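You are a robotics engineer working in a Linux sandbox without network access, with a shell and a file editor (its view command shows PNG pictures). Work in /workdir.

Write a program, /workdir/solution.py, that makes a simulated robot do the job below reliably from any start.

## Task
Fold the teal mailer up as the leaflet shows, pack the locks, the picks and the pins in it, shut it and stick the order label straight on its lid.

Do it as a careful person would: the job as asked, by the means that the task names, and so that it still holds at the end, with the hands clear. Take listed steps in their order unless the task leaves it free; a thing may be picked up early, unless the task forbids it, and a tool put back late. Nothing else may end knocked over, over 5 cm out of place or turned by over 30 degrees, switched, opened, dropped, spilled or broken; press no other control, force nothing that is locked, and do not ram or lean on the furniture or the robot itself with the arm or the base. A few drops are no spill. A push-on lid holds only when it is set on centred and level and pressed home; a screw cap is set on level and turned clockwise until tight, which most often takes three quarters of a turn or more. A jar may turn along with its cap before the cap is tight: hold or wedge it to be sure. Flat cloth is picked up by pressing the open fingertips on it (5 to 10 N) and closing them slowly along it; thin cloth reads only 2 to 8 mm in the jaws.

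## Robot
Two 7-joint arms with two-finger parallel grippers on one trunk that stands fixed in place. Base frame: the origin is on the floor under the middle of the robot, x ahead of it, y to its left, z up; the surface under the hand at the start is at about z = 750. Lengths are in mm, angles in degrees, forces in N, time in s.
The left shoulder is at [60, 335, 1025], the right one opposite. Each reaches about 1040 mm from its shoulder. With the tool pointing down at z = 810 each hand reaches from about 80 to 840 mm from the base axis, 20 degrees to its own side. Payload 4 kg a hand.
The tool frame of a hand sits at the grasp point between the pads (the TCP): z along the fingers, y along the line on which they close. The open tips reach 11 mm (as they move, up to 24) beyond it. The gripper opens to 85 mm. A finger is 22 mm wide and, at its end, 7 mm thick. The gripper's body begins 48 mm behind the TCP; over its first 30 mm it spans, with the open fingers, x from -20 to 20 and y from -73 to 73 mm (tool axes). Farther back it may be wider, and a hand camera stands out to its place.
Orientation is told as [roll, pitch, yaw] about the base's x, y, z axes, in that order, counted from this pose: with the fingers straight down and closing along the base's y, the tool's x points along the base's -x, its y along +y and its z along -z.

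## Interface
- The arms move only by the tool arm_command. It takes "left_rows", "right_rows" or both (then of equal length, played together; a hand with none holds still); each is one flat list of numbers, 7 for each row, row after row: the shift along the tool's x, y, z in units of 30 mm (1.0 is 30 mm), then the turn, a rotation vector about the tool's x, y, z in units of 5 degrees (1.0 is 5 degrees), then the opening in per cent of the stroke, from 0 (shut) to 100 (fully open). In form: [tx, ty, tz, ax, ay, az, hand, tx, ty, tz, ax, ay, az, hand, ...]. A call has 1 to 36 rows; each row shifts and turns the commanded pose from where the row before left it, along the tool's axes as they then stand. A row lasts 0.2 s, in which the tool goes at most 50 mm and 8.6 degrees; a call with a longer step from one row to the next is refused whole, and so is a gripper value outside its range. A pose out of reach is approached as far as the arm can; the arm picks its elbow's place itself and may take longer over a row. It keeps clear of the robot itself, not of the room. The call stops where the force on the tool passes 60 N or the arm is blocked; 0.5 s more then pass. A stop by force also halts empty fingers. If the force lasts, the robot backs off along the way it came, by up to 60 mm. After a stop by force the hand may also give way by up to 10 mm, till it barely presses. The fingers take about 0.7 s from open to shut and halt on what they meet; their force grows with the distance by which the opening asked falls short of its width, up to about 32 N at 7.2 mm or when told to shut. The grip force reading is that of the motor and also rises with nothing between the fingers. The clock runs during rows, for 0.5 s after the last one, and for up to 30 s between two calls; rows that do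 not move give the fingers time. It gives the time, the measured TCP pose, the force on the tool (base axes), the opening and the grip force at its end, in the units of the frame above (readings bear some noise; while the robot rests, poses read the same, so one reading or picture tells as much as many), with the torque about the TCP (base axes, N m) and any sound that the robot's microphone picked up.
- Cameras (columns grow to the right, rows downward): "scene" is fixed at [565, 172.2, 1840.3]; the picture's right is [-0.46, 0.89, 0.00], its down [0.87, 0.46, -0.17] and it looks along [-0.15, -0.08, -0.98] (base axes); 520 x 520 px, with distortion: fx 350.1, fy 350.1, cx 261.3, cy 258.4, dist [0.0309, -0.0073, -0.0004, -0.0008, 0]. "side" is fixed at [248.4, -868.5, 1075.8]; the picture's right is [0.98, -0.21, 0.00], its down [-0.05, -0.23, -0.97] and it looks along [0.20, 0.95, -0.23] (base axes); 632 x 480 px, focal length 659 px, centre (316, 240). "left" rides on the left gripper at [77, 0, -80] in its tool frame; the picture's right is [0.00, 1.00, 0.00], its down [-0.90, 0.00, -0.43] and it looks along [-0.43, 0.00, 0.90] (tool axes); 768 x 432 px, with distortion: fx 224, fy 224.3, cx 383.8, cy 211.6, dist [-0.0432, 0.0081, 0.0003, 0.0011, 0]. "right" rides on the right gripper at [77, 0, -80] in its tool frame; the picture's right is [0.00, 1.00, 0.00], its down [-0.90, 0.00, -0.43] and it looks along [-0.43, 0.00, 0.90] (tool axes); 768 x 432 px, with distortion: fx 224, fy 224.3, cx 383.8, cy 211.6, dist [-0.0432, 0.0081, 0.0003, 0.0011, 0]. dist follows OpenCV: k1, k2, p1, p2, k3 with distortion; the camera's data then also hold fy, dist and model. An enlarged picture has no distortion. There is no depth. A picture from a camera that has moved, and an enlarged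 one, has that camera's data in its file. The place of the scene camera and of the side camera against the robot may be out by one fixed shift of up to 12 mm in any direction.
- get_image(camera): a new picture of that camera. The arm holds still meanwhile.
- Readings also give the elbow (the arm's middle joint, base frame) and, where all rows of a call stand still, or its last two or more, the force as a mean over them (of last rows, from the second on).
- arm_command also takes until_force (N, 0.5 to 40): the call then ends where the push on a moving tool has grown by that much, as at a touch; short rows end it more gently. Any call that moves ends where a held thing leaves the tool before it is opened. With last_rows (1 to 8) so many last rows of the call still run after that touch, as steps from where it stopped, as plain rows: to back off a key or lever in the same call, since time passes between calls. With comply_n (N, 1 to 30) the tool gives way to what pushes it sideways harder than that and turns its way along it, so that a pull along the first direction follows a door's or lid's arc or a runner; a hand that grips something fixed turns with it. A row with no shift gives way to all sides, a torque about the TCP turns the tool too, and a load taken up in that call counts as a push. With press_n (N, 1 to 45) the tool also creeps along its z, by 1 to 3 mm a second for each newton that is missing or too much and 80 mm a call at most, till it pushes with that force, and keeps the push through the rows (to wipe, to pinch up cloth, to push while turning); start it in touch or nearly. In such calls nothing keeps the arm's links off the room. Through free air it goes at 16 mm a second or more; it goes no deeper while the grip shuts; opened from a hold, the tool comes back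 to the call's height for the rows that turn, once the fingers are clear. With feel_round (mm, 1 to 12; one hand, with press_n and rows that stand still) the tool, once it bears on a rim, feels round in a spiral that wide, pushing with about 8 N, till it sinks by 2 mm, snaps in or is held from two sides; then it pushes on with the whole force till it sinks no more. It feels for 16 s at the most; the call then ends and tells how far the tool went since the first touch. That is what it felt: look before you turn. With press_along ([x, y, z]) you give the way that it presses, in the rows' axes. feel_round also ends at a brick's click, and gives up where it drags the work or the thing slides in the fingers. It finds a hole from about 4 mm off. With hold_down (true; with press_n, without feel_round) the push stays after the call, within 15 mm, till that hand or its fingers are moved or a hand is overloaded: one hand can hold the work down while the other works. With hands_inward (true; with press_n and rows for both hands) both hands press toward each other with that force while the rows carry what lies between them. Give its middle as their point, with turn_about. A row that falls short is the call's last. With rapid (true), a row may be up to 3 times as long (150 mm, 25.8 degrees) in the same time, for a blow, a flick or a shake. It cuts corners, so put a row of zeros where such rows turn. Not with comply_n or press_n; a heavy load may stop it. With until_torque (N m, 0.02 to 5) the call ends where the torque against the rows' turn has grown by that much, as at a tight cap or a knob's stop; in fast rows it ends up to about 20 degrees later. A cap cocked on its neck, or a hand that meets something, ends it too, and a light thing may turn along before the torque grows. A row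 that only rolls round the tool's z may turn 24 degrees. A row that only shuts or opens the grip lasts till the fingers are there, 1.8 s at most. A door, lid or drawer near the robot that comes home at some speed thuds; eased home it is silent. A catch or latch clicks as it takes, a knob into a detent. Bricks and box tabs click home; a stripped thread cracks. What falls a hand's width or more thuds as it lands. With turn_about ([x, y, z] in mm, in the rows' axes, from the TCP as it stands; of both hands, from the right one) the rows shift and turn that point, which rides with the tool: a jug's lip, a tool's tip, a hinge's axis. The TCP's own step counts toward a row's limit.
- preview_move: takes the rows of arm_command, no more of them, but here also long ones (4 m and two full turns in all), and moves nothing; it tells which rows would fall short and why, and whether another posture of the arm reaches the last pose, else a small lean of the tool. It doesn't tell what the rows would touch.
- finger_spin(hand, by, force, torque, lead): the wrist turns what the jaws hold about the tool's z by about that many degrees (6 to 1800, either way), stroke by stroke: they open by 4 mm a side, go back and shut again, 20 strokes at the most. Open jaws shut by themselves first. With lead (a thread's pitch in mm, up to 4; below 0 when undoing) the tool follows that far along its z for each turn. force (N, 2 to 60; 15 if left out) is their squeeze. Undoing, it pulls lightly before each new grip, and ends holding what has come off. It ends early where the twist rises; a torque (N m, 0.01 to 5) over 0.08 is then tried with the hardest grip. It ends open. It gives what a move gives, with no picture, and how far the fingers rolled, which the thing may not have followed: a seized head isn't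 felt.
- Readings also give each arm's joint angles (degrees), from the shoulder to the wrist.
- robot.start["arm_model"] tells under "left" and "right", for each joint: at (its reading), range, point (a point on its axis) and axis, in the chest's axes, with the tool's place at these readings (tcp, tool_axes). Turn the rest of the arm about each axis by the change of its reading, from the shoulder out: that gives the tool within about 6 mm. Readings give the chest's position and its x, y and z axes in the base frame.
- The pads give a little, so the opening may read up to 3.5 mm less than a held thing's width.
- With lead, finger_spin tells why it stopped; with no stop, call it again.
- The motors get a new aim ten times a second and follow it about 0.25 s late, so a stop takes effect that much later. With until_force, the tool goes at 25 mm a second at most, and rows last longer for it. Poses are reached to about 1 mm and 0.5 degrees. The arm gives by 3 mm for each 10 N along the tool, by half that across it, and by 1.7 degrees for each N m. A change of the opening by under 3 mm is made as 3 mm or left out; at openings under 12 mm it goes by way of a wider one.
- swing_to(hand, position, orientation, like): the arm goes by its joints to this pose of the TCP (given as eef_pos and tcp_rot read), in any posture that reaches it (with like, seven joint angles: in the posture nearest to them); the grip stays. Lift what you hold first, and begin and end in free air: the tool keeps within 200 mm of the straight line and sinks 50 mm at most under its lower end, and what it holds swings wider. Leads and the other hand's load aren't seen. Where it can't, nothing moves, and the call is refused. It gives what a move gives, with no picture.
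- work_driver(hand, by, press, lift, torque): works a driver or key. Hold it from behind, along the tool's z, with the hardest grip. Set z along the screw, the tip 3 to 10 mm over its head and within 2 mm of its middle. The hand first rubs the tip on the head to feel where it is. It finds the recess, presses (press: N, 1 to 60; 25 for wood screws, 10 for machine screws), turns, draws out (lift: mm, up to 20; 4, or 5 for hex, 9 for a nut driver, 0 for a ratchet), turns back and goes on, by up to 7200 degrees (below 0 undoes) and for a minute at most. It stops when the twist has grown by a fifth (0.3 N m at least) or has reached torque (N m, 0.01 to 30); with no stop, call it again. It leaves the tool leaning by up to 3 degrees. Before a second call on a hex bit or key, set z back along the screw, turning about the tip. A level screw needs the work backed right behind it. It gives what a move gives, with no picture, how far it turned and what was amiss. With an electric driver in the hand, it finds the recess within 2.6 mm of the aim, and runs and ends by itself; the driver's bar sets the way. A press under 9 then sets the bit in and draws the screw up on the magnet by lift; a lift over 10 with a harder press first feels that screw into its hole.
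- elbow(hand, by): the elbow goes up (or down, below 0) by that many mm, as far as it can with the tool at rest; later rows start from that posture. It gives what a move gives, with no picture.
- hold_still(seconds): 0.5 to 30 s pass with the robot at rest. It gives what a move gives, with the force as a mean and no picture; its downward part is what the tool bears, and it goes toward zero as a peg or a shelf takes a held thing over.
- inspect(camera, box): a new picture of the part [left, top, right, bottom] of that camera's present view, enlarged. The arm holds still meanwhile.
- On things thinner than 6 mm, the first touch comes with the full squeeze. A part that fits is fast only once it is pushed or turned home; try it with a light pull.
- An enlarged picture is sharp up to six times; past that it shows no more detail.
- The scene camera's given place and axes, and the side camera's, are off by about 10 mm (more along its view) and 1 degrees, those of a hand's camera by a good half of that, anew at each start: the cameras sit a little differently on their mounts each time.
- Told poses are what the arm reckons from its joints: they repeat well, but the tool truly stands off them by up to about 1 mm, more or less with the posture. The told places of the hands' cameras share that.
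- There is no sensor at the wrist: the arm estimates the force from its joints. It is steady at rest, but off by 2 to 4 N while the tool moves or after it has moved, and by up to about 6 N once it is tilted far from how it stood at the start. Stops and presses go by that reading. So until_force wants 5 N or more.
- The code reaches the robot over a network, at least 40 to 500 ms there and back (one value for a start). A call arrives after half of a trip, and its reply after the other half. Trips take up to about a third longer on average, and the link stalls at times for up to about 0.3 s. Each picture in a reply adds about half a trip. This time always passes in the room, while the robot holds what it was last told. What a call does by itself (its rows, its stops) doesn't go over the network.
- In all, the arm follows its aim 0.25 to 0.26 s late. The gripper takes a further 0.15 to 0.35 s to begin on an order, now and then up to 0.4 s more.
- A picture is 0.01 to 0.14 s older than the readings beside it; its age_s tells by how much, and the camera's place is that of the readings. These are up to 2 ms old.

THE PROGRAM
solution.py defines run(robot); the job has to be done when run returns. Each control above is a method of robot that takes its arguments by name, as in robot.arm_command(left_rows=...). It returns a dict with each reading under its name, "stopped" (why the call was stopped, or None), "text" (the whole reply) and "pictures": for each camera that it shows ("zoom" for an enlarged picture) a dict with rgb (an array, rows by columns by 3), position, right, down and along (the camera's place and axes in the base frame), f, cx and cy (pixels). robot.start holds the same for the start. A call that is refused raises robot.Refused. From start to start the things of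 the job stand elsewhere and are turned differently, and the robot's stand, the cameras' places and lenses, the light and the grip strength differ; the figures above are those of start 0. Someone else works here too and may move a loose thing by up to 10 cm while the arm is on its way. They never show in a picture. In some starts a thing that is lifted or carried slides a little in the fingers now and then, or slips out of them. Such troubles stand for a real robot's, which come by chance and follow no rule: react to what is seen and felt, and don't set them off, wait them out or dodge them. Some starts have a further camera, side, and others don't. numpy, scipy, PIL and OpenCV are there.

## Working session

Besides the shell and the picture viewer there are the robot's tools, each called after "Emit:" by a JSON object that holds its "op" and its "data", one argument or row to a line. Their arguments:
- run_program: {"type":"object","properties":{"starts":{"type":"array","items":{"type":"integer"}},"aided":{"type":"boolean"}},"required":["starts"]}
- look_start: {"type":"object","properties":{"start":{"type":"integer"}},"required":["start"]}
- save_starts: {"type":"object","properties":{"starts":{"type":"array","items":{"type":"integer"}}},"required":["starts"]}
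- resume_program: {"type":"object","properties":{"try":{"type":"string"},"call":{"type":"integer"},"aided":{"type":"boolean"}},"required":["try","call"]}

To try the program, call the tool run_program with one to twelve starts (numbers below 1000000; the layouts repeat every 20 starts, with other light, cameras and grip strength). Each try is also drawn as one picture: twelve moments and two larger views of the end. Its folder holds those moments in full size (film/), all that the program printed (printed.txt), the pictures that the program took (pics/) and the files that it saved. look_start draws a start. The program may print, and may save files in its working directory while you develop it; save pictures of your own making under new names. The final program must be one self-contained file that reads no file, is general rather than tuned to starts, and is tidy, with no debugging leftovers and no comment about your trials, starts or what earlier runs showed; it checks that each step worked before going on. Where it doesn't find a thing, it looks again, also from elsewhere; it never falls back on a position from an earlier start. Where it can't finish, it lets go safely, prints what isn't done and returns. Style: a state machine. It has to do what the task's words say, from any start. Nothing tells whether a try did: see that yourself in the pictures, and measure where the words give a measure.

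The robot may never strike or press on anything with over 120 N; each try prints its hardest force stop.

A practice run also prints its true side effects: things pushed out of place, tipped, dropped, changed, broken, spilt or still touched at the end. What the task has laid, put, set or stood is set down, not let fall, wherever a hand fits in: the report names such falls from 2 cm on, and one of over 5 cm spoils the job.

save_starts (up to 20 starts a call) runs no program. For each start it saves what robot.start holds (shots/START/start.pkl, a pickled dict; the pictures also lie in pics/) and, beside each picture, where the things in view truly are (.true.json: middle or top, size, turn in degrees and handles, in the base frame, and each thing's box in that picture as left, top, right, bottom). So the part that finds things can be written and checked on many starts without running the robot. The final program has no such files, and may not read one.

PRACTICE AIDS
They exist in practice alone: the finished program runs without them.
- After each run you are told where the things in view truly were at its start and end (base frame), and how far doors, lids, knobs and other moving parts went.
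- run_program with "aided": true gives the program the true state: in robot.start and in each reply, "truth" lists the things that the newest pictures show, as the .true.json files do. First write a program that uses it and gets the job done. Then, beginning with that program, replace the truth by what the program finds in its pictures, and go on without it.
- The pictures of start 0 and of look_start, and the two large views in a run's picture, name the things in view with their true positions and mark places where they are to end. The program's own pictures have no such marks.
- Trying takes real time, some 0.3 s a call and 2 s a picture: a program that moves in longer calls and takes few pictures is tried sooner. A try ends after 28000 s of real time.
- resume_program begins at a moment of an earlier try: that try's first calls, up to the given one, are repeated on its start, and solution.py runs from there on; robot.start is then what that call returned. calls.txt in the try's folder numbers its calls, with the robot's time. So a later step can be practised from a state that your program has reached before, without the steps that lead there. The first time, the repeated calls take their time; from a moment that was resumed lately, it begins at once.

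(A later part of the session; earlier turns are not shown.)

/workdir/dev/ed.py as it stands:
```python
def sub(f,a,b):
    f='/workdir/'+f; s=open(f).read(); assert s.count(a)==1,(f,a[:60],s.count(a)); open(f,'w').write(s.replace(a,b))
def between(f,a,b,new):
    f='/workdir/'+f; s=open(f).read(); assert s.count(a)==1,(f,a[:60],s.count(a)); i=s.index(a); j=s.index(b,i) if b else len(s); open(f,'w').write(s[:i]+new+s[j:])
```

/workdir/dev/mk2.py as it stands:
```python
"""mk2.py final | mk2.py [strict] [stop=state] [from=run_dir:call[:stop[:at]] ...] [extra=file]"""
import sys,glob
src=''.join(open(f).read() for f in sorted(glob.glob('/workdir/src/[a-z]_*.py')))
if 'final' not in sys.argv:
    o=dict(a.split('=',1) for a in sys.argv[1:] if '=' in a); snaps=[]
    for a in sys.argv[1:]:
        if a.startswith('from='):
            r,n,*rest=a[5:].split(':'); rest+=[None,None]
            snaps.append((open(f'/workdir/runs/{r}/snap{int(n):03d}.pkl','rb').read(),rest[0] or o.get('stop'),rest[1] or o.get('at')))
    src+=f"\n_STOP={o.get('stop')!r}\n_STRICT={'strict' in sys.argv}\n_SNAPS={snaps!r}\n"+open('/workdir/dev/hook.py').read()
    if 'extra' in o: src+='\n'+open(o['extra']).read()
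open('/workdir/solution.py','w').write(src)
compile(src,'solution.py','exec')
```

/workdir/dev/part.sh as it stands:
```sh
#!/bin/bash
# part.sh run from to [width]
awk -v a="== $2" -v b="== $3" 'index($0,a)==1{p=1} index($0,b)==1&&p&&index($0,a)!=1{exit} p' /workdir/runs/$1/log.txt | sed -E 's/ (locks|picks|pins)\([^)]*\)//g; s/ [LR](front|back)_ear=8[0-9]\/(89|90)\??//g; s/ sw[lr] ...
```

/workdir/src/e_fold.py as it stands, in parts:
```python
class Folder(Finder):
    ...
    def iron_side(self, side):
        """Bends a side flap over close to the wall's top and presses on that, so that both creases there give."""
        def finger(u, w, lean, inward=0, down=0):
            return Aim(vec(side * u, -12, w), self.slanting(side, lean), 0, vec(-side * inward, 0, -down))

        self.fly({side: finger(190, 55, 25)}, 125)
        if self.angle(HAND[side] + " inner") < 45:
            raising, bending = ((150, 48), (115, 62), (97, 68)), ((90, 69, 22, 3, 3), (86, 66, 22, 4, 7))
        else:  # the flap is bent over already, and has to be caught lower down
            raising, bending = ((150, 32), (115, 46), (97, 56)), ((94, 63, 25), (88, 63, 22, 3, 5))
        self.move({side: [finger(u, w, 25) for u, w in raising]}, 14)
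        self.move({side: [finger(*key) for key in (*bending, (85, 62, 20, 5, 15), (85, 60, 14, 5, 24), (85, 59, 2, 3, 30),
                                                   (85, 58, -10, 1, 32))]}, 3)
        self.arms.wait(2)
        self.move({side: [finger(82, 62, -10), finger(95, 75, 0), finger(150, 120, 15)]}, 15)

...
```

```bash
cd /workdir; dev/part.sh 078_start13 "" zzz 160 | grep -v "pinch\|observe\|free_h"
```

```text
== roll the left side #164 t=414 try 0 real=1
#166 _move r[85 -12 25] | 
#167 _move r[84 -12 25] F(-1 1 6) op9.6 | back=88
  SEEN mailer 0.80 0.5s err(-1.6,-2.9;-0.7) Ltop=20/1? Linner=14/30 Rinner=93/86
#170 iron_side l[-188 -12 54] | 
#171 _move l[-96 -12 68] | Lfront_ear=89 Linner=34 Louter=87
#172 _move l[-89 -13 68] F(-5 1 0) | Lback_ear=90 Linner=41 Louter=90 Ltop=7
#173 _move l[-85 -12 66] F(-8 -0 10) | Linner=54 Ltop=16
#174 _move l[-80 -13 61] F(-2 -0 15) | Linner=42 Ltop=62
#175 _move l[-79 -13 56] F(-1 2 17) | Linner=38 Ltop=98
#176 _move l[-79 -13 54] F(2 3 20) | 
#177 _move l[-79 -13 53] F(1 1 23) | Linner=44
#178 iron_side wait | Linner=51
#179 _move l[-149 -11 120] | Linner=32 Ltop=56
#180 roll_side l[-194 -12 110] | 
#181 _move l[-184 -12 60] | Louter=50
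#182 _move l[-82 -11 16] op18.3/6N | Linner=87 Louter=89 Ltop=81 box(-1,-3,1;-1)
#183 _move l[-86 -11 16] op9.3/8N | Linner=108 Ltop=72
#184 _move l[-86 -12 3] F(-3 1 12) op9.3/8N | Linner=98 Ltop=83 !heard: click
#185 _move l[-84 -11 3] | 
#186 _move l[-83 -11 64] | 
#187 _move l[-84 -13 57] F(-2 -1 32) | Linner=86 Ltop=94
#188 _move l[-83 -11 89] | 
#189 let_go r[82 -14 86] | 
  SEEN mailer 0.70 1.0s err(0.2,-1.1;0.2) Linner=93/86 Rinner=93/86
== make room #192 t=470 try 0 real=160
time 470.4 real=160
```

```bash
cd /workdir && python3 - <<'E'
exec(open('/workdir/dev/ed.py').read())
sub('src/e_fold.py','''(85, 62, 20, 5, 15), (85, 60, 14, 5, 24), (85, 59, 2, 3, 30),
                                                   (85, 58, -10, 1, 32))''','''(86, 62, 20, 5, 15), (86, 60, 14, 4, 23), (86, 59, 2, 2, 29),
                                                   (86, 58, -10, 0, 31))''')
E
python3 dev/mk2.py
```

```text
(no output)
```

Emit:
{"op": "run_program", "data": {
  "starts": [18,100,101,103,105,106,107,108],
  "aided": true
}}

```text
start 18: the program ran to its end; ended at 758 s after 326 calls; force stops 0; side effects: none; picture: runs/079_start18/film.png
truly, at the start (base frame, mm): teal mailer middle [354.0, -87.0, 751.0], turned -83.0 degrees; locks middle [486.0, 220.0, 767.0], turned -88.0 degrees; teal mailer inside top [358.0, -87.0, 753.0], turned -83.0 degrees; picks middle [346.0, 223.0, 767.0], turned -86.0 degrees; pins middle [416.0, 222.0, 767.0], turned -95.0 degrees; order label middle [403.0, -459.0, 825.0], turned -90.0 degrees; teal mailer right lid wing middle [522.0, -164.0, 751.0], turned to 0.0 degrees (shut 90.0, open 0.0); teal mailer right back ear middle [444.0, -184.0, 751.0], turned to 0.0 degrees (shut 90.0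, open 0.0); teal mailer lid middle [509.0, -68.0, 751.0], turned to -0.0 degrees (shut 90.0, open 0.0); teal mailer back wall middle [432.0, -77.0, 751.0], turned to -0.0 degrees (shut 90.0, open 0.0); teal mailer tuck flap middle [582.0, -58.0, 751.0], turned to -0.0 degrees (shut 90.0, open 0.0); teal mailer right outer wall middle [369.0, -202.0, 751.0], turned to -0.0 degrees (shut 90.0, open 0.0); teal mailer right wall top middle [372.0, -233.0, 751.0], turned to -0.0 degrees (shut 90.0, open 0.0); label cassette middle [620.0, 220.0, 774.0], turned -90.0 degrees; teal mailer right inner wall middle [376.0, -263.0, 751.0], turned to -0.0 degrees (shut 90.0, open 0.0); goods board middle [416.0, 222.0, 754.0], turned -91.0 degrees
truly, at the end (base frame, mm): teal mailer middle [425.0, -90.0, 751.0], turned -83.0 degrees; locks middle [419.0, -37.0, 761.0], turned -171.0 degrees; teal mailer inside top [429.0, -90.0, 753.0], turned -83.0 degrees; picks middle [428.0, -129.0, 761.0], turned -172.0 degrees; pins middle [426.0, -82.0, 761.0], turned -172.0 degrees; order label middle [403.0, -459.0, 825.0], turned -90.0 degrees; teal mailer left lid wing middle [477.0, 13.0, 855.0], turned to 0.9 degrees (shut 90.0, open 0.0); teal mailer tuck flap middle [478.0, -84.0, 911.0], turned to 83.7 degrees (shut 90.0, open 0.0); teal mailer left wall top middle [416.0, -5.0, 806.0], turned to 94.6 degrees (shut 90.0, open 0.0); teal mailer right wall top middle [435.0, -175.0, 806.0], turned to 92.4 degrees (shut 90.0, open 0.0); teal mailer right lid wing middle [500.0, -179.0, 855.0], turned to -1.2 degrees (shut 90.0, open 0.0); teal mailer lid middle [488.0, -83.0, 855.0], turned to -15.2 degrees (shut 90.0, open 0.0); teal mailer right front ear middle [406.0, -178.0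, 778.0], turned to 89.4 degrees (shut 90.0, open 0.0); teal mailer left back ear middle [444.0, -2.0, 777.0], turned to 89.4 degrees (shut 90.0, open 0.0); teal mailer right outer wall middle [436.0, -178.0, 779.0], turned to 89.5 degrees (shut 90.0, open 0.0); teal mailer left outer wall middle [415.0, -2.0, 779.0], turned to 89.5 degrees (shut 90.0, open 0.0)
truly, parts that move: teal mailer right lid wing turns from 90 (shut) to 0 (open) degrees: 0 at the start, -5.2 to 0 on the way, -1.2 at the end; teal mailer right back ear turns from 90 (shut) to 0 (open) degrees: 0 at the start, -1.3 to 148.9 on the way, 89.4 at the end; teal mailer lid turns from 90 (shut) to 0 (open) degrees: -0 at the start, -75.6 to 92.8 on the way, -15.2 at the end; teal mailer back wall turns from 90 (shut) to 0 (open) degrees: -0 at the start, -0 to 136.7 on the way, 90.7 at the end; teal mailer tuck flap turns from 90 (shut) to 0 (open) degrees: -0 at the start, -0 to 139.5 on the way, 83.7 at the end; teal mailer right outer wall turns from 90 (shut) to 0 (open) degrees: -0 at the start, -0 to 89.9 on the way, 89.5 at the end; teal mailer right wall top turns from 90 (shut) to 0 (open) degrees: -0 at the start, -0 to 95.1 on the way, 92.4 at the end; teal mailer right inner wall turns from 90 (shut) to 0 (open) degrees: -0 at the start, -0.8 to 107.2 on the way, 86.9 at the end
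Setback in 'pack the pins': stopped in row 4 (left hand): the held thing left the tool; the commanded pose is now the measured one
Setback in 'crease the tuck': the tuck flap stands at 41 degrees
Setback in 'crease the tuck': the tuck flap stands at 38 degrees
Setback in 'crease the tuck': the tuck flap stands at 13 degrees
Setback in 'crease the tuck': the tuck flap stands at 11 degrees
Not done: crease the tuck, crease the wings, shut the lid, fetch the label, lay the label, press the label down

start 100: the program ran to its end; ended at 739 s after 319 calls; force stops 1, the hardest at 60 N; side effects: none; picture: runs/079_start100/film.png
truly, at the start (base frame, mm): teal mailer middle [387.0, 94.0, 751.0], turned -90.0 degrees; locks middle [470.0, 456.0, 767.0], turned -99.0 degrees; teal mailer inside top [391.0, 94.0, 753.0], turned -90.0 degrees; picks middle [333.0, 484.0, 767.0], turned -97.0 degrees; pins middle [401.0, 470.0, 767.0], turned -106.0 degrees; order label middle [396.0, -253.0, 825.0], turned -89.0 degrees; teal mailer right outer wall middle [387.0, -22.0, 751.0], turned to -0.0 degrees (shut 90.0, open 0.0); teal mailer right front ear middle [310.0, -13.0, 751.0], turned to -0.0 degrees (shut 90.0, open 0.0); teal mailer front wall middle [308.0, 94.0, 751.0], turned to 0.0 degrees (shut 90.0, open 0.0); teal mailer right wall top middle [387.0, -53.0, 751.0], turned to -0.0 degrees (shut 90.0, open 0.0); teal mailer right back ear middle [465.0, -13.0, 751.0], turned to 0.0 degrees (shut 90.0, open 0.0); teal mailer back wall middle [466.0, 94.0, 751.0], turned to -0.0 degrees (shut 90.0, open 0.0); teal mailer right inner wall middle [387.0, -83.0, 751.0], turned to -0.0 degrees (shut 90.0, open 0.0); goods board middle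 [401.0, 470.0, 754.0], turned -102.0 degrees; teal mailer left outer wall middle [387.0, 210.0, 751.0], turned to -0.0 degrees (shut 90.0, open 0.0); parcel middle [592.0, 620.0, 785.0], turned -90.0 degrees
truly, at the end (base frame, mm): teal mailer middle [421.0, 122.0, 751.0], turned -87.0 degrees; locks middle [420.0, 173.0, 761.0], turned -177.0 degrees; teal mailer inside top [425.0, 123.0, 753.0], turned -87.0 degrees; picks middle [422.0, 83.0, 761.0], turned -177.0 degrees; pins middle [422.0, 129.0, 761.0], turned -177.0 degrees; order label middle [396.0, -253.0, 825.0], turned -89.0 degrees; teal mailer left lid wing middle [480.0, 222.0, 855.0], turned to 0.0 degrees (shut 90.0, open 0.0); teal mailer tuck flap middle [475.0, 125.0, 912.0], turned to 83.4 degrees (shut 90.0, open 0.0); teal mailer left wall top middle [417.0, 207.0, 806.0], turned to 94.3 degrees (shut 90.0, open 0.0); teal mailer right wall top middle [425.0, 37.0, 806.0], turned to 91.5 degrees (shut 90.0, open 0.0); teal mailer right lid wing middle [489.0, 29.0, 855.0], turned to -1.2 degrees (shut 90.0, open 0.0); teal mailer lid middle [484.0, 125.0, 855.0], turned to -15.9 degrees (shut 90.0, open 0.0); teal mailer left back ear middle [446.0, 209.0, 777.0], turned to 89.4 degrees (shut 90.0, open 0.0); teal mailer right front ear middle [396.0, 36.0, 778.0], turned to 89.4 degrees (shut 90.0, open 0.0); teal mailer left outer wall middle [417.0, 211.0, 779.0], turned to 89.5 degrees (shut 90.0, open 0.0); teal mailer right outer wall middle [425.0, 34.0, 779.0], turned to 89.5 degrees (shut 90.0, open 0.0)
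truly, parts that move: teal mailer right outer wall turns from 90 (shut) to 0 (open) degrees: -0 at the start, -0 to 90.5 on the way, 89.5 at the end; teal mailer right front ear turns from 90 (shut) to 0 (open) degrees: -0 at the start, -55 to 153.4 on the way, 89.4 at the end; teal mailer front wall turns from 90 (shut) to 0 (open) degrees: 0 at the start, 0 to 153.8 on the way, 89.4 at the end; teal mailer right wall top turns from 90 (shut) to 0 (open) degrees: -0 at the start, -0 to 98.6 on the way, 91.5 at the end; teal mailer right back ear turns from 90 (shut) to 0 (open) degrees: 0 at the start, -1.2 to 145.3 on the way, 89.4 at the end; teal mailer back wall turns from 90 (shut) to 0 (open) degrees: -0 at the start, -0 to 138.3 on the way, 91 at the end; teal mailer right inner wall turns from 90 (shut) to 0 (open) degrees: -0 at the start, -0 to 109.2 on the way, 87.7 at the end; teal mailer left outer wall turns from 90 (shut) to 0 (open) degrees: -0 at the start, -0 to 90.1 on the way, 89.5 at the end
Setback in 'roll the left side': stopped in row 16 (left hand): the force on the tool passed its limit at 60 N (the readings are from after the stop); the commanded pose is now the measured one
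Setback in 'crease the tuck': the tuck flap stands at 35 degrees
Setback in 'crease the tuck': the tuck flap stands at 13 degrees
Setback in 'crease the tuck': the tuck flap stands at 6 degrees
Setback in 'crease the tuck': the tuck flap stands at 7 degrees
Not done: crease the tuck, crease the wings, shut the lid, fetch the label, lay the label, press the label down

start 101: the program ran to its end; ended at 745 s after 314 calls; force stops 0; side effects: none; picture: runs/079_start101/film.png
truly, at the start (base frame, mm): teal mailer middle [371.0, -109.0, 751.0], turned -66.0 degrees; locks middle [349.0, 187.0, 767.0], turned 176.0 degrees; teal mailer inside top [375.0, -107.0, 753.0], turned -66.0 degrees; picks middle [366.0, 326.0, 767.0], turned 178.0 degrees; pins middle [358.0, 256.0, 767.0], turned 169.0 degrees; order label middle [390.0, -450.0, 825.0], turned -90.0 degrees; label cassette middle [620.0, 220.0, 774.0], turned -90.0 degrees; goods board middle [358.0, 256.0, 754.0], turned 173.0 degrees; parcel middle [592.0, 420.0, 785.0], turned -90.0 degrees; pencil middle [640.0, 147.0, 753.0], turned -90.0 degrees; teal mailer right outer wall middle [419.0, -215.0, 751.0], turned to -0.0 degrees (shut 90.0, open 0.0); teal mailer right wall top middle [431.0, -243.0, 751.0], turned to -0.0 degrees (shut 90.0, open 0.0); pencil middle [640.0, 123.0, 753.0], turned -90.0 degrees; teal mailer right back ear middle [486.0, -175.0, 751.0], turned to 0.0 degrees (shut 90.0, open 0.0); teal mailer left lid wing middle [475.0, 44.0, 751.0], turned to 0.0 degrees (shut 90.0, open 0.0); teal mailer right inner wall middle [443.0, -270.0, 751.0], turned to -0.0 degrees (shut 90.0, open 0.0)
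truly, at the end (base frame, mm): teal mailer middle [426.0, -78.0, 751.0], turned -85.0 degrees; locks middle [424.0, -27.0, 761.0], turned 6.0 degrees; teal mailer inside top [430.0, -78.0, 753.0], turned -85.0 degrees; picks middle [432.0, -118.0, 761.0], turned 5.0 degrees; pins middle [429.0, -72.0, 761.0], turned 6.0 degrees; order label middle [390.0, -450.0, 825.0], turned -90.0 degrees; teal mailer left lid wing middle [481.0, 24.0, 855.0], turned to 0.0 degrees (shut 90.0, open 0.0); teal mailer tuck flap middle [480.0, -74.0, 912.0], turned to 82.3 degrees (shut 90.0, open 0.0); teal mailer left wall top middle [419.0, 6.0, 806.0], turned to 94.2 degrees (shut 90.0, open 0.0); teal mailer right wall top middle [434.0, -163.0, 806.0], turned to 92.6 degrees (shut 90.0, open 0.0); teal mailer right lid wing middle [499.0, -169.0, 855.0], turned to -1.2 degrees (shut 90.0, open 0.0); teal mailer lid middle [489.0, -73.0, 855.0], turned to -15.9 degrees (shut 90.0, open 0.0); teal mailer right front ear middle [405.0, -166.0, 778.0], turned to 89.4 degrees (shut 90.0, open 0.0); teal mailer left back ear middle [447.0, 9.0, 777.0], turned to 89.4 degrees (shut 90.0, open 0.0); teal mailer right outer wall middle [434.0, -167.0, 779.0], turned to 89.5 degrees (shut 90.0, open 0.0); teal mailer left outer wall middle [419.0, 10.0, 779.0], turned to 89.5 degrees (shut 90.0, open 0.0)
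truly, parts that move: teal mailer right outer wall turns from 90 (shut) to 0 (open) degrees: -0 at the start, -0 to 90 on the way, 89.5 at the end; teal mailer right wall top turns from 90 (shut) to 0 (open) degrees: -0 at the start, -0 to 95.5 on the way, 92.6 at the end; teal mailer right back ear turns from 90 (shut) to 0 (open) degrees: 0 at the start, -1.3 to 147.8 on the way, 89.4 at the end; teal mailer left lid wing turns from 90 (shut) to 0 (open) degrees: 0 at the start, -0.4 to 14.1 on the way, 0 at the end; teal mailer right inner wall turns from 90 (shut) to 0 (open) degrees: -0 at the start, -0.9 to 109.5 on the way, 86.7 at the end; teal mailer right front ear turns from 90 (shut) to 0 (open) degrees: -0 at the start, -53.3 to 153.3 on the way, 89.4 at the end; teal mailer back wall turns from 90 (shut) to 0 (open) degrees: -0 at the start, -0 to 137.3 on the way, 91.2 at the end; teal mailer front wall turns from 90 (shut) to 0 (open) degrees: 0 at the start, 0 to 153.3 on the way, 89.4 at the end
Setback in 'crease the tuck': the tuck flap stands at 42 degrees
Setback in 'crease the tuck': the tuck flap stands at 17 degrees
Setback in 'crease the tuck': the tuck flap stands at 12 degrees
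Setback in 'crease the tuck': the tuck flap stands at 4 degrees
Not done: crease the tuck, crease the wings, shut the lid, fetch the label, lay the label, press the label down

start 103: the program ran to its end; ended at 809 s after 316 calls; force stops 0; side effects: none; picture: runs/079_start103/film.png
truly, at the start (base frame, mm): teal mailer middle [449.0, -4.0, 751.0], turned -95.0 degrees; locks middle [373.0, 282.0, 767.0], turned 92.0 degrees; teal mailer inside top [453.0, -5.0, 753.0], turned -95.0 degrees; picks middle [513.0, 280.0, 767.0], turned 94.0 degrees; pins middle [443.0, 281.0, 767.0], turned 85.0 degrees; order label middle [440.0, -350.0, 825.0], turned -90.0 degrees; goods board middle [443.0, 281.0, 754.0], turned 89.0 degrees; teal mailer left inner wall middle [464.0, 172.0, 751.0], turned to -0.0 degrees (shut 90.0, open 0.0); teal mailer left wall top middle [462.0, 142.0, 751.0], turned to -0.0 degrees (shut 90.0, open 0.0); teal mailer left outer wall middle [459.0, 111.0, 751.0], turned to -0.0 degrees (shut 90.0, open 0.0); teal mailer right outer wall middle [438.0, -120.0, 751.0], turned to -0.0 degrees (shut 90.0, open 0.0); teal mailer left back ear middle [535.0, 96.0, 751.0], turned to 0.0 degrees (shut 90.0, open 0.0); teal mailer right back ear middle [516.0, -118.0, 751.0], turned to 0.0 degrees (shut 90.0, open 0.0); teal mailer right wall top middle [436.0, -151.0, 751.0], turned to -0.0 degrees (shut 90.0, open 0.0); teal mailer left front ear middle [381.0, 109.0, 751.0], turned to -0.0 degrees (shut 90.0, open 0.0); label cassette middle [670.0, 320.0, 774.0], turned -90.0 degrees
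truly, at the end (base frame, mm): teal mailer middle [416.0, 22.0, 751.0], turned -92.0 degrees; locks middle [414.0, 72.0, 761.0], turned -2.0 degrees; teal mailer inside top [420.0, 22.0, 753.0], turned -92.0 degrees; picks middle [406.0, -17.0, 761.0], turned -1.0 degrees; pins middle [412.0, 28.0, 761.0], turned -2.0 degrees; order label middle [418.0, 2.0, 806.0], turned -91.0 degrees; teal mailer right wall top middle [413.0, -63.0, 806.0], turned to 92.5 degrees (shut 90.0, open 0.0); teal mailer left wall top middle [419.0, 107.0, 806.0], turned to 94.4 degrees (shut 90.0, open 0.0); teal mailer right front ear middle [383.0, -62.0, 778.0], turned to 89.4 degrees (shut 90.0, open 0.0); teal mailer right outer wall middle [413.0, -66.0, 779.0], turned to 89.5 degrees (shut 90.0, open 0.0); teal mailer left front ear middle [390.0, 108.0, 778.0], turned to 89.4 degrees (shut 90.0, open 0.0); teal mailer left outer wall middle [419.0, 110.0, 779.0], turned to 89.5 degrees (shut 90.0, open 0.0); teal mailer right inner wall middle [413.0, -59.0, 780.0], turned to 86.7 degrees (shut 90.0, open 0.0); teal mailer right lid wing middle [414.0, -50.0, 785.0], turned to 103.3 degrees (shut 90.0, open 0.0); teal mailer left lid wing middle [420.0, 99.0, 784.0], turned to 90.4 degrees (shut 90.0, open 0.0); teal mailer left inner wall middle [419.0, 103.0, 779.0], turned to 84.8 degrees (shut 90.0, open 0.0)
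truly, parts that move: teal mailer left inner wall turns from 90 (shut) to 0 (open) degrees: -0 at the start, -0.7 to 100.2 on the way, 84.8 at the end; teal mailer left wall top turns from 90 (shut) to 0 (open) degrees: -0 at the start, -0 to 98.6 on the way, 94.4 at the end; teal mailer left outer wall turns from 90 (shut) to 0 (open) degrees: -0 at the start, -0 to 90.4 on the way, 89.5 at the end; teal mailer right outer wall turns from 90 (shut) to 0 (open) degrees: -0 at the start, -0 to 90.1 on the way, 89.5 at the end; teal mailer left back ear turns from 90 (shut) to 0 (open) degrees: 0 at the start, -3.7 to 153.1 on the way, 89.5 at the end; teal mailer right back ear turns from 90 (shut) to 0 (open) degrees: 0 at the start, -1.3 to 146.2 on the way, 89.4 at the end; teal mailer right wall top turns from 90 (shut) to 0 (open) degrees: -0 at the start, -0.6 to 95.1 on the way, 92.5 at the end; teal mailer left front ear turns from 90 (shut) to 0 (open) degrees: -0 at the start, -51 to 145.9 on the way, 89.4 at the end
The mailer is folded, packed, shut and labelled.

start 105: the program ran to its end; ended at 563 s after 203 calls; force stops 0; side effects: none; picture: runs/079_start105/film.png
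truly, at the start (base frame, mm): teal mailer middle [511.0, 155.0, 751.0], turned -107.0 degrees; locks middle [485.0, 487.0, 767.0], turned 86.0 degrees; teal mailer inside top [514.0, 153.0, 753.0], turned -107.0 degrees; picks middle [624.0, 471.0, 767.0], turned 88.0 degrees; pins middle [554.0, 479.0, 767.0], turned 79.0 degrees; order label middle [490.0, -258.0, 825.0], turned -91.0 degrees; teal mailer right inner wall middle [460.0, -15.0, 751.0], turned to -0.0 degrees (shut 90.0, open 0.0); teal mailer right front ear middle [405.0, 74.0, 751.0], turned to -0.0 degrees (shut 90.0, open 0.0); teal mailer right wall top middle [468.0, 14.0, 751.0], turned to -0.0 degrees (shut 90.0, open 0.0); teal mailer right outer wall middle [477.0, 43.0, 751.0], turned to -0.0 degrees (shut 90.0, open 0.0); teal mailer right back ear middle [554.0, 29.0, 751.0], turned to 0.0 degrees (shut 90.0, open 0.0); teal mailer front wall middle [435.0, 177.0, 751.0], turned to 0.0 degrees (shut 90.0, open 0.0); goods board middle [554.0, 479.0, 754.0], turned 83.0 degrees; teal mailer left front ear middle [467.0, 280.0, 751.0], turned to -0.0 degrees (shut 90.0, open 0.0); teal mailer back wall middle [586.0, 132.0, 751.0], turned to -0.0 degrees (shut 90.0, open 0.0); teal mailer right lid wing middle [633.0, 17.0, 751.0], turned to 0.0 degrees (shut 90.0, open 0.0)
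truly, at the end (base frame, mm): teal mailer middle [428.0, 65.0, 751.0], turned -89.0 degrees; locks middle [485.0, 487.0, 767.0], turned 86.0 degrees; teal mailer inside top [432.0, 65.0, 753.0], turned -89.0 degrees; picks middle [624.0, 471.0, 767.0], turned 88.0 degrees; pins middle [554.0, 479.0, 767.0], turned 79.0 degrees; order label middle [490.0, -258.0, 825.0], turned -91.0 degrees; teal mailer left lid wing middle [532.0, 164.0, 838.0], turned to 0.1 degrees (shut 90.0, open 0.0); teal mailer right inner wall middle [431.0, -82.0, 815.0], turned to 23.7 degrees (shut 90.0, open 0.0); teal mailer left inner wall middle [424.0, 210.0, 817.0], turned to 27.6 degrees (shut 90.0, open 0.0); teal mailer right wall top middle [431.0, -69.0, 788.0], turned to 3.3 degrees (shut 90.0, open 0.0); teal mailer left back ear middle [465.0, 151.0, 784.0], turned to 88.5 degrees (shut 90.0, open 0.0); teal mailer left wall top middle [425.0, 198.0, 790.0], turned to 0.3 degrees (shut 90.0, open 0.0); teal mailer right front ear middle [401.0, -22.0, 778.0], turned to 87.1 degrees (shut 90.0, open 0.0); teal mailer right outer wall middle [430.0, -45.0, 769.0], turned to 38.7 degrees (shut 90.0, open 0.0); teal mailer left outer wall middle [425.0, 174.0, 770.0], turned to 40.6 degrees (shut 90.0, open 0.0); teal mailer lid middle [534.0, 67.0, 838.0], turned to -25.5 degrees (shut 90.0, open 0.0)
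truly, parts that move: teal mailer right inner wall turns from 90 (shut) to 0 (open) degrees: -0 at the start, -0 to 78.9 on the way, 23.7 at the end; teal mailer right front ear turns from 90 (shut) to 0 (open) degrees: -0 at the start, -60 to 151.2 on the way, 87.1 at the end; teal mailer right wall top turns from 90 (shut) to 0 (open) degrees: -0 at the start, -0.5 to 16.1 on the way, 3.3 at the end; teal mailer right outer wall turns from 90 (shut) to 0 (open) degrees: -0 at the start, -0 to 89.7 on the way, 38.7 at the end; teal mailer right back ear turns from 90 (shut) to 0 (open) degrees: 0 at the start, -1.3 to 141.6 on the way, 81.5 at the end; teal mailer front wall turns from 90 (shut) to 0 (open) degrees: 0 at the start, -1.3 to 155.3 on the way, 90 at the end; teal mailer left front ear turns from 90 (shut) to 0 (open) degrees: -0 at the start, -60 to 146.9 on the way, 87.7 at the end; teal mailer back wall turns from 90 (shut) to 0 (open) degrees: -0 at the start, -0 to 138.1 on the way, 86.7 at the end
Setback in 'raise the right side': the right outer flap stands at 99 degrees
Setback in 'raise the right side': the right outer flap stands at 107 degrees
Setback in 'raise the right side': the right outer flap stands at 109 degrees
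Setback in 'raise the right side': the right outer flap stands at 106 degrees
Not done: raise the right side, roll the right side, roll the left side, make room, pack the locks, pack the picks, pack the pins, crease the tuck, crease the wings, shut the lid, fetch the label, lay the label, press the label down

start 106: the program ran to its end; ended at 810 s after 343 calls; force stops 0; side effects: none; picture: runs/079_start106/film.png
truly, at the start (base frame, mm): teal mailer middle [439.0, -98.0, 751.0], turned -61.0 degrees; locks middle [449.0, 362.0, 767.0], turned 18.0 degrees; teal mailer inside top [442.0, -96.0, 753.0], turned -61.0 degrees; picks middle [484.0, 226.0, 767.0], turned 20.0 degrees; pins middle [467.0, 294.0, 767.0], turned 11.0 degrees; order label middle [414.0, -401.0, 825.0], turned -90.0 degrees; teal mailer right outer wall middle [495.0, -199.0, 751.0], turned to -0.0 degrees (shut 90.0, open 0.0); teal mailer right back ear middle [559.0, -154.0, 751.0], turned to 0.0 degrees (shut 90.0, open 0.0); teal mailer right wall top middle [510.0, -226.0, 751.0], turned to -0.0 degrees (shut 90.0, open 0.0); teal mailer right inner wall middle [525.0, -253.0, 751.0], turned to -0.0 degrees (shut 90.0, open 0.0); teal mailer right front ear middle [423.0, -230.0, 751.0], turned to -0.0 degrees (shut 90.0, open 0.0); teal mailer back wall middle [508.0, -60.0, 751.0], turned to -0.0 degrees (shut 90.0, open 0.0); teal mailer right lid wing middle [623.0, -106.0, 751.0], turned to 0.0 degrees (shut 90.0, open 0.0); teal mailer front wall middle [370.0, -137.0, 751.0], turned to 0.0 degrees (shut 90.0, open 0.0); teal mailer lid middle [575.0, -22.0, 751.0], turned to -0.0 degrees (shut 90.0, open 0.0); label feeder middle [464.0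, -401.0, 787.0], turned -90.0 degrees
truly, at the end (base frame, mm): teal mailer middle [425.0, -29.0, 751.0], turned -84.0 degrees; locks middle [420.0, 21.0, 761.0], turned -173.0 degrees; teal mailer inside top [429.0, -29.0, 753.0], turned -84.0 degrees; picks middle [429.0, -68.0, 761.0], turned -173.0 degrees; pins middle [427.0, -22.0, 761.0], turned -174.0 degrees; order label middle [414.0, -401.0, 825.0], turned -90.0 degrees; teal mailer left lid wing middle [478.0, 74.0, 855.0], turned to 0.1 degrees (shut 90.0, open 0.0); teal mailer tuck flap middle [479.0, -23.0, 912.0], turned to 83.5 degrees (shut 90.0, open 0.0); teal mailer left wall top middle [416.0, 55.0, 806.0], turned to 94.6 degrees (shut 90.0, open 0.0); teal mailer right wall top middle [434.0, -114.0, 806.0], turned to 92.3 degrees (shut 90.0, open 0.0); teal mailer right lid wing middle [499.0, -119.0, 855.0], turned to 0.9 degrees (shut 90.0, open 0.0); teal mailer lid middle [489.0, -22.0, 855.0], turned to -15.6 degrees (shut 90.0, open 0.0); teal mailer right front ear middle [405.0, -117.0, 778.0], turned to 89.4 degrees (shut 90.0, open 0.0); teal mailer left back ear middle [445.0, 58.0, 777.0], turned to 89.4 degrees (shut 90.0, open 0.0); teal mailer left outer wall middle [415.0, 59.0, 779.0], turned to 89.5 degrees (shut 90.0, open 0.0); teal mailer right outer wall middle [435.0, -117.0, 779.0], turned to 89.5 degrees (shut 90.0, open 0.0)
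truly, parts that move: teal mailer right outer wall turns from 90 (shut) to 0 (open) degrees: -0 at the start, -0 to 90 on the way, 89.5 at the end; teal mailer right back ear turns from 90 (shut) to 0 (open) degrees: 0 at the start, -1.2 to 142.4 on the way, 89.4 at the end; teal mailer right wall top turns from 90 (shut) to 0 (open) degrees: -0 at the start, -0.4 to 98.2 on the way, 92.3 at the end; teal mailer right inner wall turns from 90 (shut) to 0 (open) degrees: -0 at the start, -0 to 108.7 on the way, 86.9 at the end; teal mailer right front ear turns from 90 (shut) to 0 (open) degrees: -0 at the start, -57.9 to 152.8 on the way, 89.4 at the end; teal mailer back wall turns from 90 (shut) to 0 (open) degrees: -0 at the start, -0 to 138.2 on the way, 90.5 at the end; teal mailer right lid wing turns from 90 (shut) to 0 (open) degrees: 0 at the start, 0 to 1.3 on the way, 0.9 at the end; teal mailer front wall turns from 90 (shut) to 0 (open) degrees: 0 at the start, -0.1 to 154.7 on the way, 89.6 at the end
Setback in 'crease the tuck': the tuck flap stands at 35 degrees
Setback in 'crease the tuck': the tuck flap stands at 9 degrees
Setback in 'crease the tuck': the tuck flap stands at 5 degrees
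Setback in 'crease the tuck': the tuck flap stands at 5 degrees
Not done: crease the tuck, crease the wings, shut the lid, fetch the label, lay the label, press the label down

start 107: the program ran to its end; ended at 691 s after 293 calls; force stops 0; side effects: none; picture: runs/079_start107/film.png
truly, at the start (base frame, mm): teal mailer middle [357.0, -20.0, 751.0], turned -117.0 degrees; locks middle [324.0, 264.0, 767.0], turned 158.0 degrees; teal mailer inside top [360.0, -22.0, 753.0], turned -117.0 degrees; picks middle [385.0, 391.0, 767.0], turned 160.0 degrees; pins middle [354.0, 327.0, 767.0], turned 151.0 degrees; order label middle [353.0, -414.0, 825.0], turned -90.0 degrees; parcel middle [542.0, 470.0, 785.0], turned -90.0 degrees; teal mailer tuck flap middle [562.0, -125.0, 751.0], turned to -0.0 degrees (shut 90.0, open 0.0); postal scale tare key middle [645.0, 402.0, 776.0], slid to -0.0 (shut 0.0, open 3.0); teal mailer lid middle [496.0, -91.0, 751.0], turned to -0.0 degrees (shut 90.0, open 0.0); teal mailer right lid wing middle [452.0, -178.0, 751.0], turned to 0.0 degrees (shut 90.0, open 0.0); label cassette middle [570.0, 270.0, 774.0], turned -90.0 degrees; teal mailer back wall middle [427.0, -56.0, 751.0], turned to -0.0 degrees (shut 90.0, open 0.0); teal mailer right back ear middle [377.0, -151.0, 751.0], turned to 0.0 degrees (shut 90.0, open 0.0); teal mailer left lid wing middle [540.0, -5.0, 751.0], turned to 0.0 degrees (shut 90.0, open 0.0); postal scale power key middle [645.0, 548.0, 776.0], slid to -0.0 (shut 0.0, open 3.0)
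truly, at the end (base frame, mm): teal mailer middle [303.0, -87.0, 751.0], turned -90.0 degrees; locks middle [324.0, 264.0, 767.0], turned 158.0 degrees; teal mailer inside top [307.0, -87.0, 753.0], turned -90.0 degrees; picks middle [385.0, 391.0, 767.0], turned 160.0 degrees; pins middle [354.0, 327.0, 767.0], turned 151.0 degrees; order label middle [353.0, -414.0, 825.0], turned -90.0 degrees; teal mailer left inner wall middle [303.0, 59.0, 816.0], turned to 28.3 degrees (shut 90.0, open 0.0); teal mailer left wall top middle [303.0, 46.0, 789.0], turned to 0.4 degrees (shut 90.0, open 0.0); teal mailer right front ear middle [252.0, -194.0, 778.0], turned to 0.2 degrees (shut 90.0, open 0.0); teal mailer left outer wall middle [303.0, 23.0, 769.0], turned to 39.7 degrees (shut 90.0, open 0.0); teal mailer left front ear middle [274.0, -1.0, 777.0], turned to 86.4 degrees (shut 90.0, open 0.0); teal mailer right wall top middle [303.0, -227.0, 754.0], turned to 146.8 degrees (shut 90.0, open 0.0); teal mailer right back ear middle [345.0, -178.0, 784.0], turned to 75.4 degrees (shut 90.0, open 0.0); teal mailer right inner wall middle [303.0, -198.0, 756.0], turned to 31.8 degrees (shut 90.0, open 0.0); teal mailer left back ear middle [345.0, -1.0, 784.0], turned to 87.7 degrees (shut 90.0, open 0.0); teal mailer right outer wall middle [303.0, -203.0, 752.0], turned to 0.4 degrees (shut 90.0, open 0.0)
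truly, parts that move: teal mailer tuck flap turns from 90 (shut) to 0 (open) degrees: -0 at the start, -0 to -0 on the way, -0 at the end; postal scale tare key slides from 0 (shut) to 3 (open) mm: -0 at the start, -0 to -0 on the way, -0 at the end; teal mailer lid turns from 90 (shut) to 0 (open) degrees: -0 at the start, -76.8 to 92.2 on the way, -33.4 at the end; teal mailer right lid wing turns from 90 (shut) to 0 (open) degrees: 0 at the start, 0 to 1.2 on the way, 1.1 at the end; teal mailer back wall turns from 90 (shut) to 0 (open) degrees: -0 at the start, -0 to 137.9 on the way, 82 at the end; teal mailer right back ear turns from 90 (shut) to 0 (open) degrees: 0 at the start, -1.2 to 145.2 on the way, 75.4 at the end; teal mailer left lid wing turns from 90 (shut) to 0 (open) degrees: 0 at the start, -2.1 to 14.2 on the way, 0 at the end; postal scale power key slides from 0 (shut) to 3 (open) mm: -0 at the start, -0 to -0 on the way, -0 at the end
Setback in 'fold the right ears': the mailer is not in sight
Setback in 'roll the right side': the right wall did not lock
Setback in 'roll the right side': the right wall did not lock
Setback in 'roll the right side': the right wall did not lock
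Setback in 'roll the right side': the right wall did not lock
Not done: roll the right side, roll the left side, make room, pack the locks, pack the picks, pack the pins, crease the tuck, crease the wings, shut the lid, fetch the label, lay the label, press the label down

start 108: the program ran to its end; ended at 816 s after 311 calls; force stops 0; side effects: none; picture: runs/079_start108/film.png
truly, at the start (base frame, mm): teal mailer middle [350.0, 48.0, 751.0], turned -76.0 degrees; locks middle [464.0, 429.0, 767.0], turned -106.0 degrees; teal mailer inside top [354.0, 49.0, 753.0], turned -76.0 degrees; picks middle [331.0, 474.0, 767.0], turned -104.0 degrees; pins middle [397.0, 452.0, 767.0], turned -113.0 degrees; order label middle [383.0, -260.0, 825.0], turned -90.0 degrees; parcel middle [592.0, 620.0, 785.0], turned -90.0 degrees; goods board middle [397.0, 452.0, 754.0], turned -109.0 degrees; postal scale tare key middle [695.0, 552.0, 776.0], slid to -0.0 (shut 0.0, open 3.0); label cassette middle [620.0, 420.0, 774.0], turned -90.0 degrees; postal scale power key middle [695.0, 698.0, 776.0], slid to -0.0 (shut 0.0, open 3.0); teal mailer right outer wall middle [379.0, -64.0, 751.0], turned to -0.0 degrees (shut 90.0, open 0.0); teal mailer right wall top middle [386.0, -94.0, 751.0], turned to -0.0 degrees (shut 90.0, open 0.0); teal mailer right back ear middle [452.0, -37.0, 751.0], turned to 0.0 degrees (shut 90.0, open 0.0); teal mailer right front ear middle [301.0, -75.0, 751.0], turned to -0.0 degrees (shut 90.0, open 0.0); teal mailer back wall middle [427.0, 68.0, 751.0], turned to -0.0 degrees (shut 90.0, open 0.0)
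truly, at the end (base frame, mm): teal mailer middle [424.0, 113.0, 751.0], turned -91.0 degrees; locks middle [428.0, 163.0, 761.0], turned 179.0 degrees; teal mailer inside top [428.0, 113.0, 753.0], turned -91.0 degrees; picks middle [427.0, 73.0, 761.0], turned 180.0 degrees; pins middle [428.0, 119.0, 761.0], turned 178.0 degrees; order label middle [383.0, -260.0, 825.0], turned -90.0 degrees; teal mailer left lid wing middle [488.0, 209.0, 856.0], turned to 0.0 degrees (shut 90.0, open 0.0); teal mailer tuck flap middle [476.0, 113.0, 912.0], turned to 83.0 degrees (shut 90.0, open 0.0); teal mailer left wall top middle [424.0, 198.0, 806.0], turned to 94.3 degrees (shut 90.0, open 0.0); teal mailer right lid wing middle [486.0, 16.0, 855.0], turned to -1.3 degrees (shut 90.0, open 0.0); teal mailer right wall top middle [423.0, 28.0, 807.0], turned to 83.4 degrees (shut 90.0, open 0.0); teal mailer lid middle [487.0, 112.0, 855.0], turned to -14.4 degrees (shut 90.0, open 0.0); teal mailer left back ear middle [453.0, 198.0, 777.0], turned to 89.4 degrees (shut 90.0, open 0.0); teal mailer right front ear middle [394.0, 28.0, 778.0], turned to 89.4 degrees (shut 90.0, open 0.0); teal mailer left outer wall middle [424.0, 202.0, 779.0], turned to 89.5 degrees (shut 90.0, open 0.0); teal mailer right outer wall middle [423.0, 24.0, 779.0], turned to 89.5 degrees (shut 90.0, open 0.0)
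truly, parts that move: postal scale tare key slides from 0 (shut) to 3 (open) mm: -0 at the start, -0 to -0 on the way, -0 at the end; postal scale power key slides from 0 (shut) to 3 (open) mm: -0 at the start, -0 to -0 on the way, -0 at the end; teal mailer right outer wall turns from 90 (shut) to 0 (open) degrees: -0 at the start, -0 to 90 on the way, 89.5 at the end; teal mailer right wall top turns from 90 (shut) to 0 (open) degrees: -0 at the start, -0 to 90.8 on the way, 83.4 at the end; teal mailer right back ear turns from 90 (shut) to 0 (open) degrees: 0 at the start, -0.2 to 149.7 on the way, 89.4 at the end; teal mailer right front ear turns from 90 (shut) to 0 (open) degrees: -0 at the start, -56.6 to 149.9 on the way, 89.4 at the end; teal mailer back wall turns from 90 (shut) to 0 (open) degrees: -0 at the start, -0 to 134.3 on the way, 90.5 at the end; teal mailer right inner wall turns from 90 (shut) to 0 (open) degrees: -0 at the start, -4.1 to 109.9 on the way, 95.8 at the end
Setback in 'crease the tuck': the tuck flap stands at 35 degrees
Setback in 'crease the tuck': the tuck flap stands at 0 degrees
Setback in 'crease the tuck': the tuck flap stands at 3 degrees
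Setback in 'crease the tuck': the tuck flap stands at 1 degrees
Not done: crease the tuck, crease the wings, shut the lid, fetch the label, lay the label, press the label down
```

```bash
cd /workdir; for r in runs/079*; do echo "--- $r"; grep -E "SETBACK|^time|!stopped|thud" $r/log.txt | cut -c1-220; done
```

```text
--- runs/079_start100
#173 iron_side l[-83 -13 59] F(0 -0 5) | Linner=25 Ltop=79 box(2,-1,2;0) !stopped in row 16 (left hand): the force on the tool passed its limit at 60 N (the readings are from after the stop); the commanded pose is now th
SETBACK stopped in row 16 (left hand): the force on the tool passed its limit at 60 N (the readings are from after the stop); the commanded pose is now the measured one
SETBACK the tuck flap stands at 35 degrees
SETBACK the tuck flap stands at 13 degrees
SETBACK the tuck flap stands at 6 degrees
SETBACK the tuck flap stands at 7 degrees
time 739.4 real=1715
--- runs/079_start101
#184 roll_side l[-82 -12 16] op17.7/8N swl=-14 | Linner=90 Louter=89 Ltop=79 box(-1,-2,2;0) !stopped in row 25 (left hand): the held thing left the tool; the commanded pose is now the measured one
SETBACK the tuck flap stands at 42 degrees
SETBACK the tuck flap stands at 17 degrees
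SETBACK the tuck flap stands at 12 degrees
SETBACK the tuck flap stands at 4 degrees
time 745.0 real=1711
--- runs/079_start103
#173 lock_side l[-85 -12 14] op9.6/16N | Linner=100 Ltop=80 !heard: click !stopped in row 2 (left hand): the held thing left the tool; the commanded pose is now the measured one
time 808.3 real=1774
--- runs/079_start105
SETBACK the right outer flap stands at 99 degrees
SETBACK the right outer flap stands at 107 degrees
SETBACK the right outer flap stands at 109 degrees
SETBACK the right outer flap stands at 106 degrees
time 563.3 real=1331
--- runs/079_start106
SETBACK the tuck flap stands at 35 degrees
SETBACK the tuck flap stands at 9 degrees
SETBACK the tuck flap stands at 5 degrees
SETBACK the tuck flap stands at 5 degrees
time 810.0 real=1731
--- runs/079_start107
SETBACK the mailer is not in sight
SETBACK the right wall did not lock
SETBACK the right wall did not lock
SETBACK the right wall did not lock
SETBACK the right wall did not lock
time 690.8 real=1614
--- runs/079_start108
SETBACK the tuck flap stands at 35 degrees
SETBACK the tuck flap stands at 0 degrees
SETBACK the tuck flap stands at 3 degrees
SETBACK the tuck flap stands at 1 degrees
time 815.5 real=1775
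--- runs/079_start18
#237 pack l[-273 19 51] | pins(-294,22,17;-13,t0) !stopped in row 4 (left hand): the held thing left the tool; the commanded pose is now the measured one
SETBACK stopped in row 4 (left hand): the held thing left the tool; the commanded pose is now the measured one
SETBACK the tuck flap stands at 41 degrees
SETBACK the tuck flap stands at 38 degrees
SETBACK the tuck flap stands at 13 degrees
SETBACK the tuck flap stands at 11 degrees
time 757.9 real=1627
```

```bash
cd /workdir && for s in 100 101 103; do dev/part.sh 079_start$s "crease the tuck" "crease the wings" 170 | head -14; done; cat dev/show.py
```

```text
== crease the tuck #254 t=583 try 0 real=1312
#255 observe l[-166 -34 149] r[163 -45 151] | 
  SEEN mailer 0.69 1.0s err(0.6,-1.6;0.1) Linner=93/85 Rinner=93/88
#258 take_lid l[-132 113 159] | 
#259 take_lid l[-60 52 103] F(-1 1 5) op2.8 | box(1,1,2;0) lid=-1
#260 crease_tuck r[-16 83 190] | 
#261 crease_tuck r[-17 21 139] F(0 -0 5) | tuck_flap=133
#263 crease_tuck r[129 23 229] | tuck_flap=75
#264 observe r[163 -45 151] | 
  SEEN mailer 0.70 0.6s err(0.2,-2.0;0.7) Linner=93/85 Rinner=92/88?
SETBACK the tuck flap stands at 35 degrees
#267 free_hands r[162 -45 152] | 
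#268 let_go l[-116 47 158] | lid=-16
#269 observe l[-166 -36 148] r[163 -43 151] | 
== crease the tuck #249 t=587 try 0 real=1312
#250 observe l[-167 -28 151] r[162 -50 150] | 
  SEEN mailer 0.70 1.0s err(-0.5,-1.8;-0.9) Linner=93/85 Rinner=92/87
#253 take_lid l[-132 111 165] | 
#254 take_lid l[-59 53 107] op2.8 | box(1,2,2;0) lid=-1
#255 crease_tuck r[-14 83 188] | 
#256 crease_tuck r[-15 22 136] F(0 -1 5) | tuck_flap=134
#257 crease_tuck wait | box(1,4,2;0)
#258 crease_tuck r[130 23 227] | box(1,2,2;0) tuck_flap=76
#259 observe r[162 -50 149] | 
  SEEN mailer 0.67 0.6s err(-0.7,-2.0;0.2) Linner=93/85 Rinner=92/87?
SETBACK the tuck flap stands at 42 degrees
#262 free_hands r[161 -53 148] | 
#263 let_go l[-117 48 162] | lid=-16
== crease the tuck #233 t=583 try 0 real=1277
#234 observe l[-164 -42 148] r[165 -38 150] | 
  SEEN mailer 0.69 1.0s err(0.4,1.4;-0.5) Linner=93/85 Rinner=92/87
#237 take_lid l[-132 110 161] | 
#238 take_lid l[-59 52 102] op2.9 | lid=-1
#239 crease_tuck r[-16 83 190] | 
#240 crease_tuck r[-17 22 138] F(0 -1 5) | tuck_flap=135
#241 crease_tuck wait |
#242 crease_tuck r[130 23 227] | tuck_flap=77
#243 observe r[165 -38 150] | 
  SEEN mailer 0.80 0.5s err(1.0,-0.1;0.5) Linner=93/85 Rinner=92/87?
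# show.py run n1,n2,... [scale] [truth]  : draws the box (state stored at the picture, or truth) on pictures
exec(open('/workdir/dev/off.py').read())
def state_from_truth(box,tr):
    m=tr['teal mailer']; box.frame=Frame(*m['centre'][:2],750,m['yaw'])
    for k in list(box.panels)[1:]:
        x=tr.get(k) or tr.get(k.replace(' wing',' lid wing')) or tr.get(k.replace('tuck','lid tuck'))
        if x and 'now' in x: box.state[k]=x['now']
def views_of(run,ns):
    out=[]
    for n in ns:
        d=load(f'/workdir/runs/{run}/view{n:03d}.pkl')
        for k,v in d['pics'].items(): out.append(View(v,d['mounts'][k]))
    return out,d
if __name__=='__main__' and len(sys.argv)>2 and sys.argv[0].endswith('show.py'):
    run=sys.argv[1]; ns=[int(a) for a in sys.argv[2].split(',')]; sc=float(sys.argv[3]) if len(sys.argv)>3 else 1
    ims=[]
    for n in ns:
        vs,d=views_of(run,[n]); box=Thing('m','teal',mailer_panels(),CARD); box.state.update(d['state'])
        if 'truth' in sys.argv: state_from_truth(box,d['truth'])
        ims+=[draw(v,[] if 'bare' in sys.argv else [box],sc,30 if sc>1 else None) for v in vs]
    sheet(ims,2)
```

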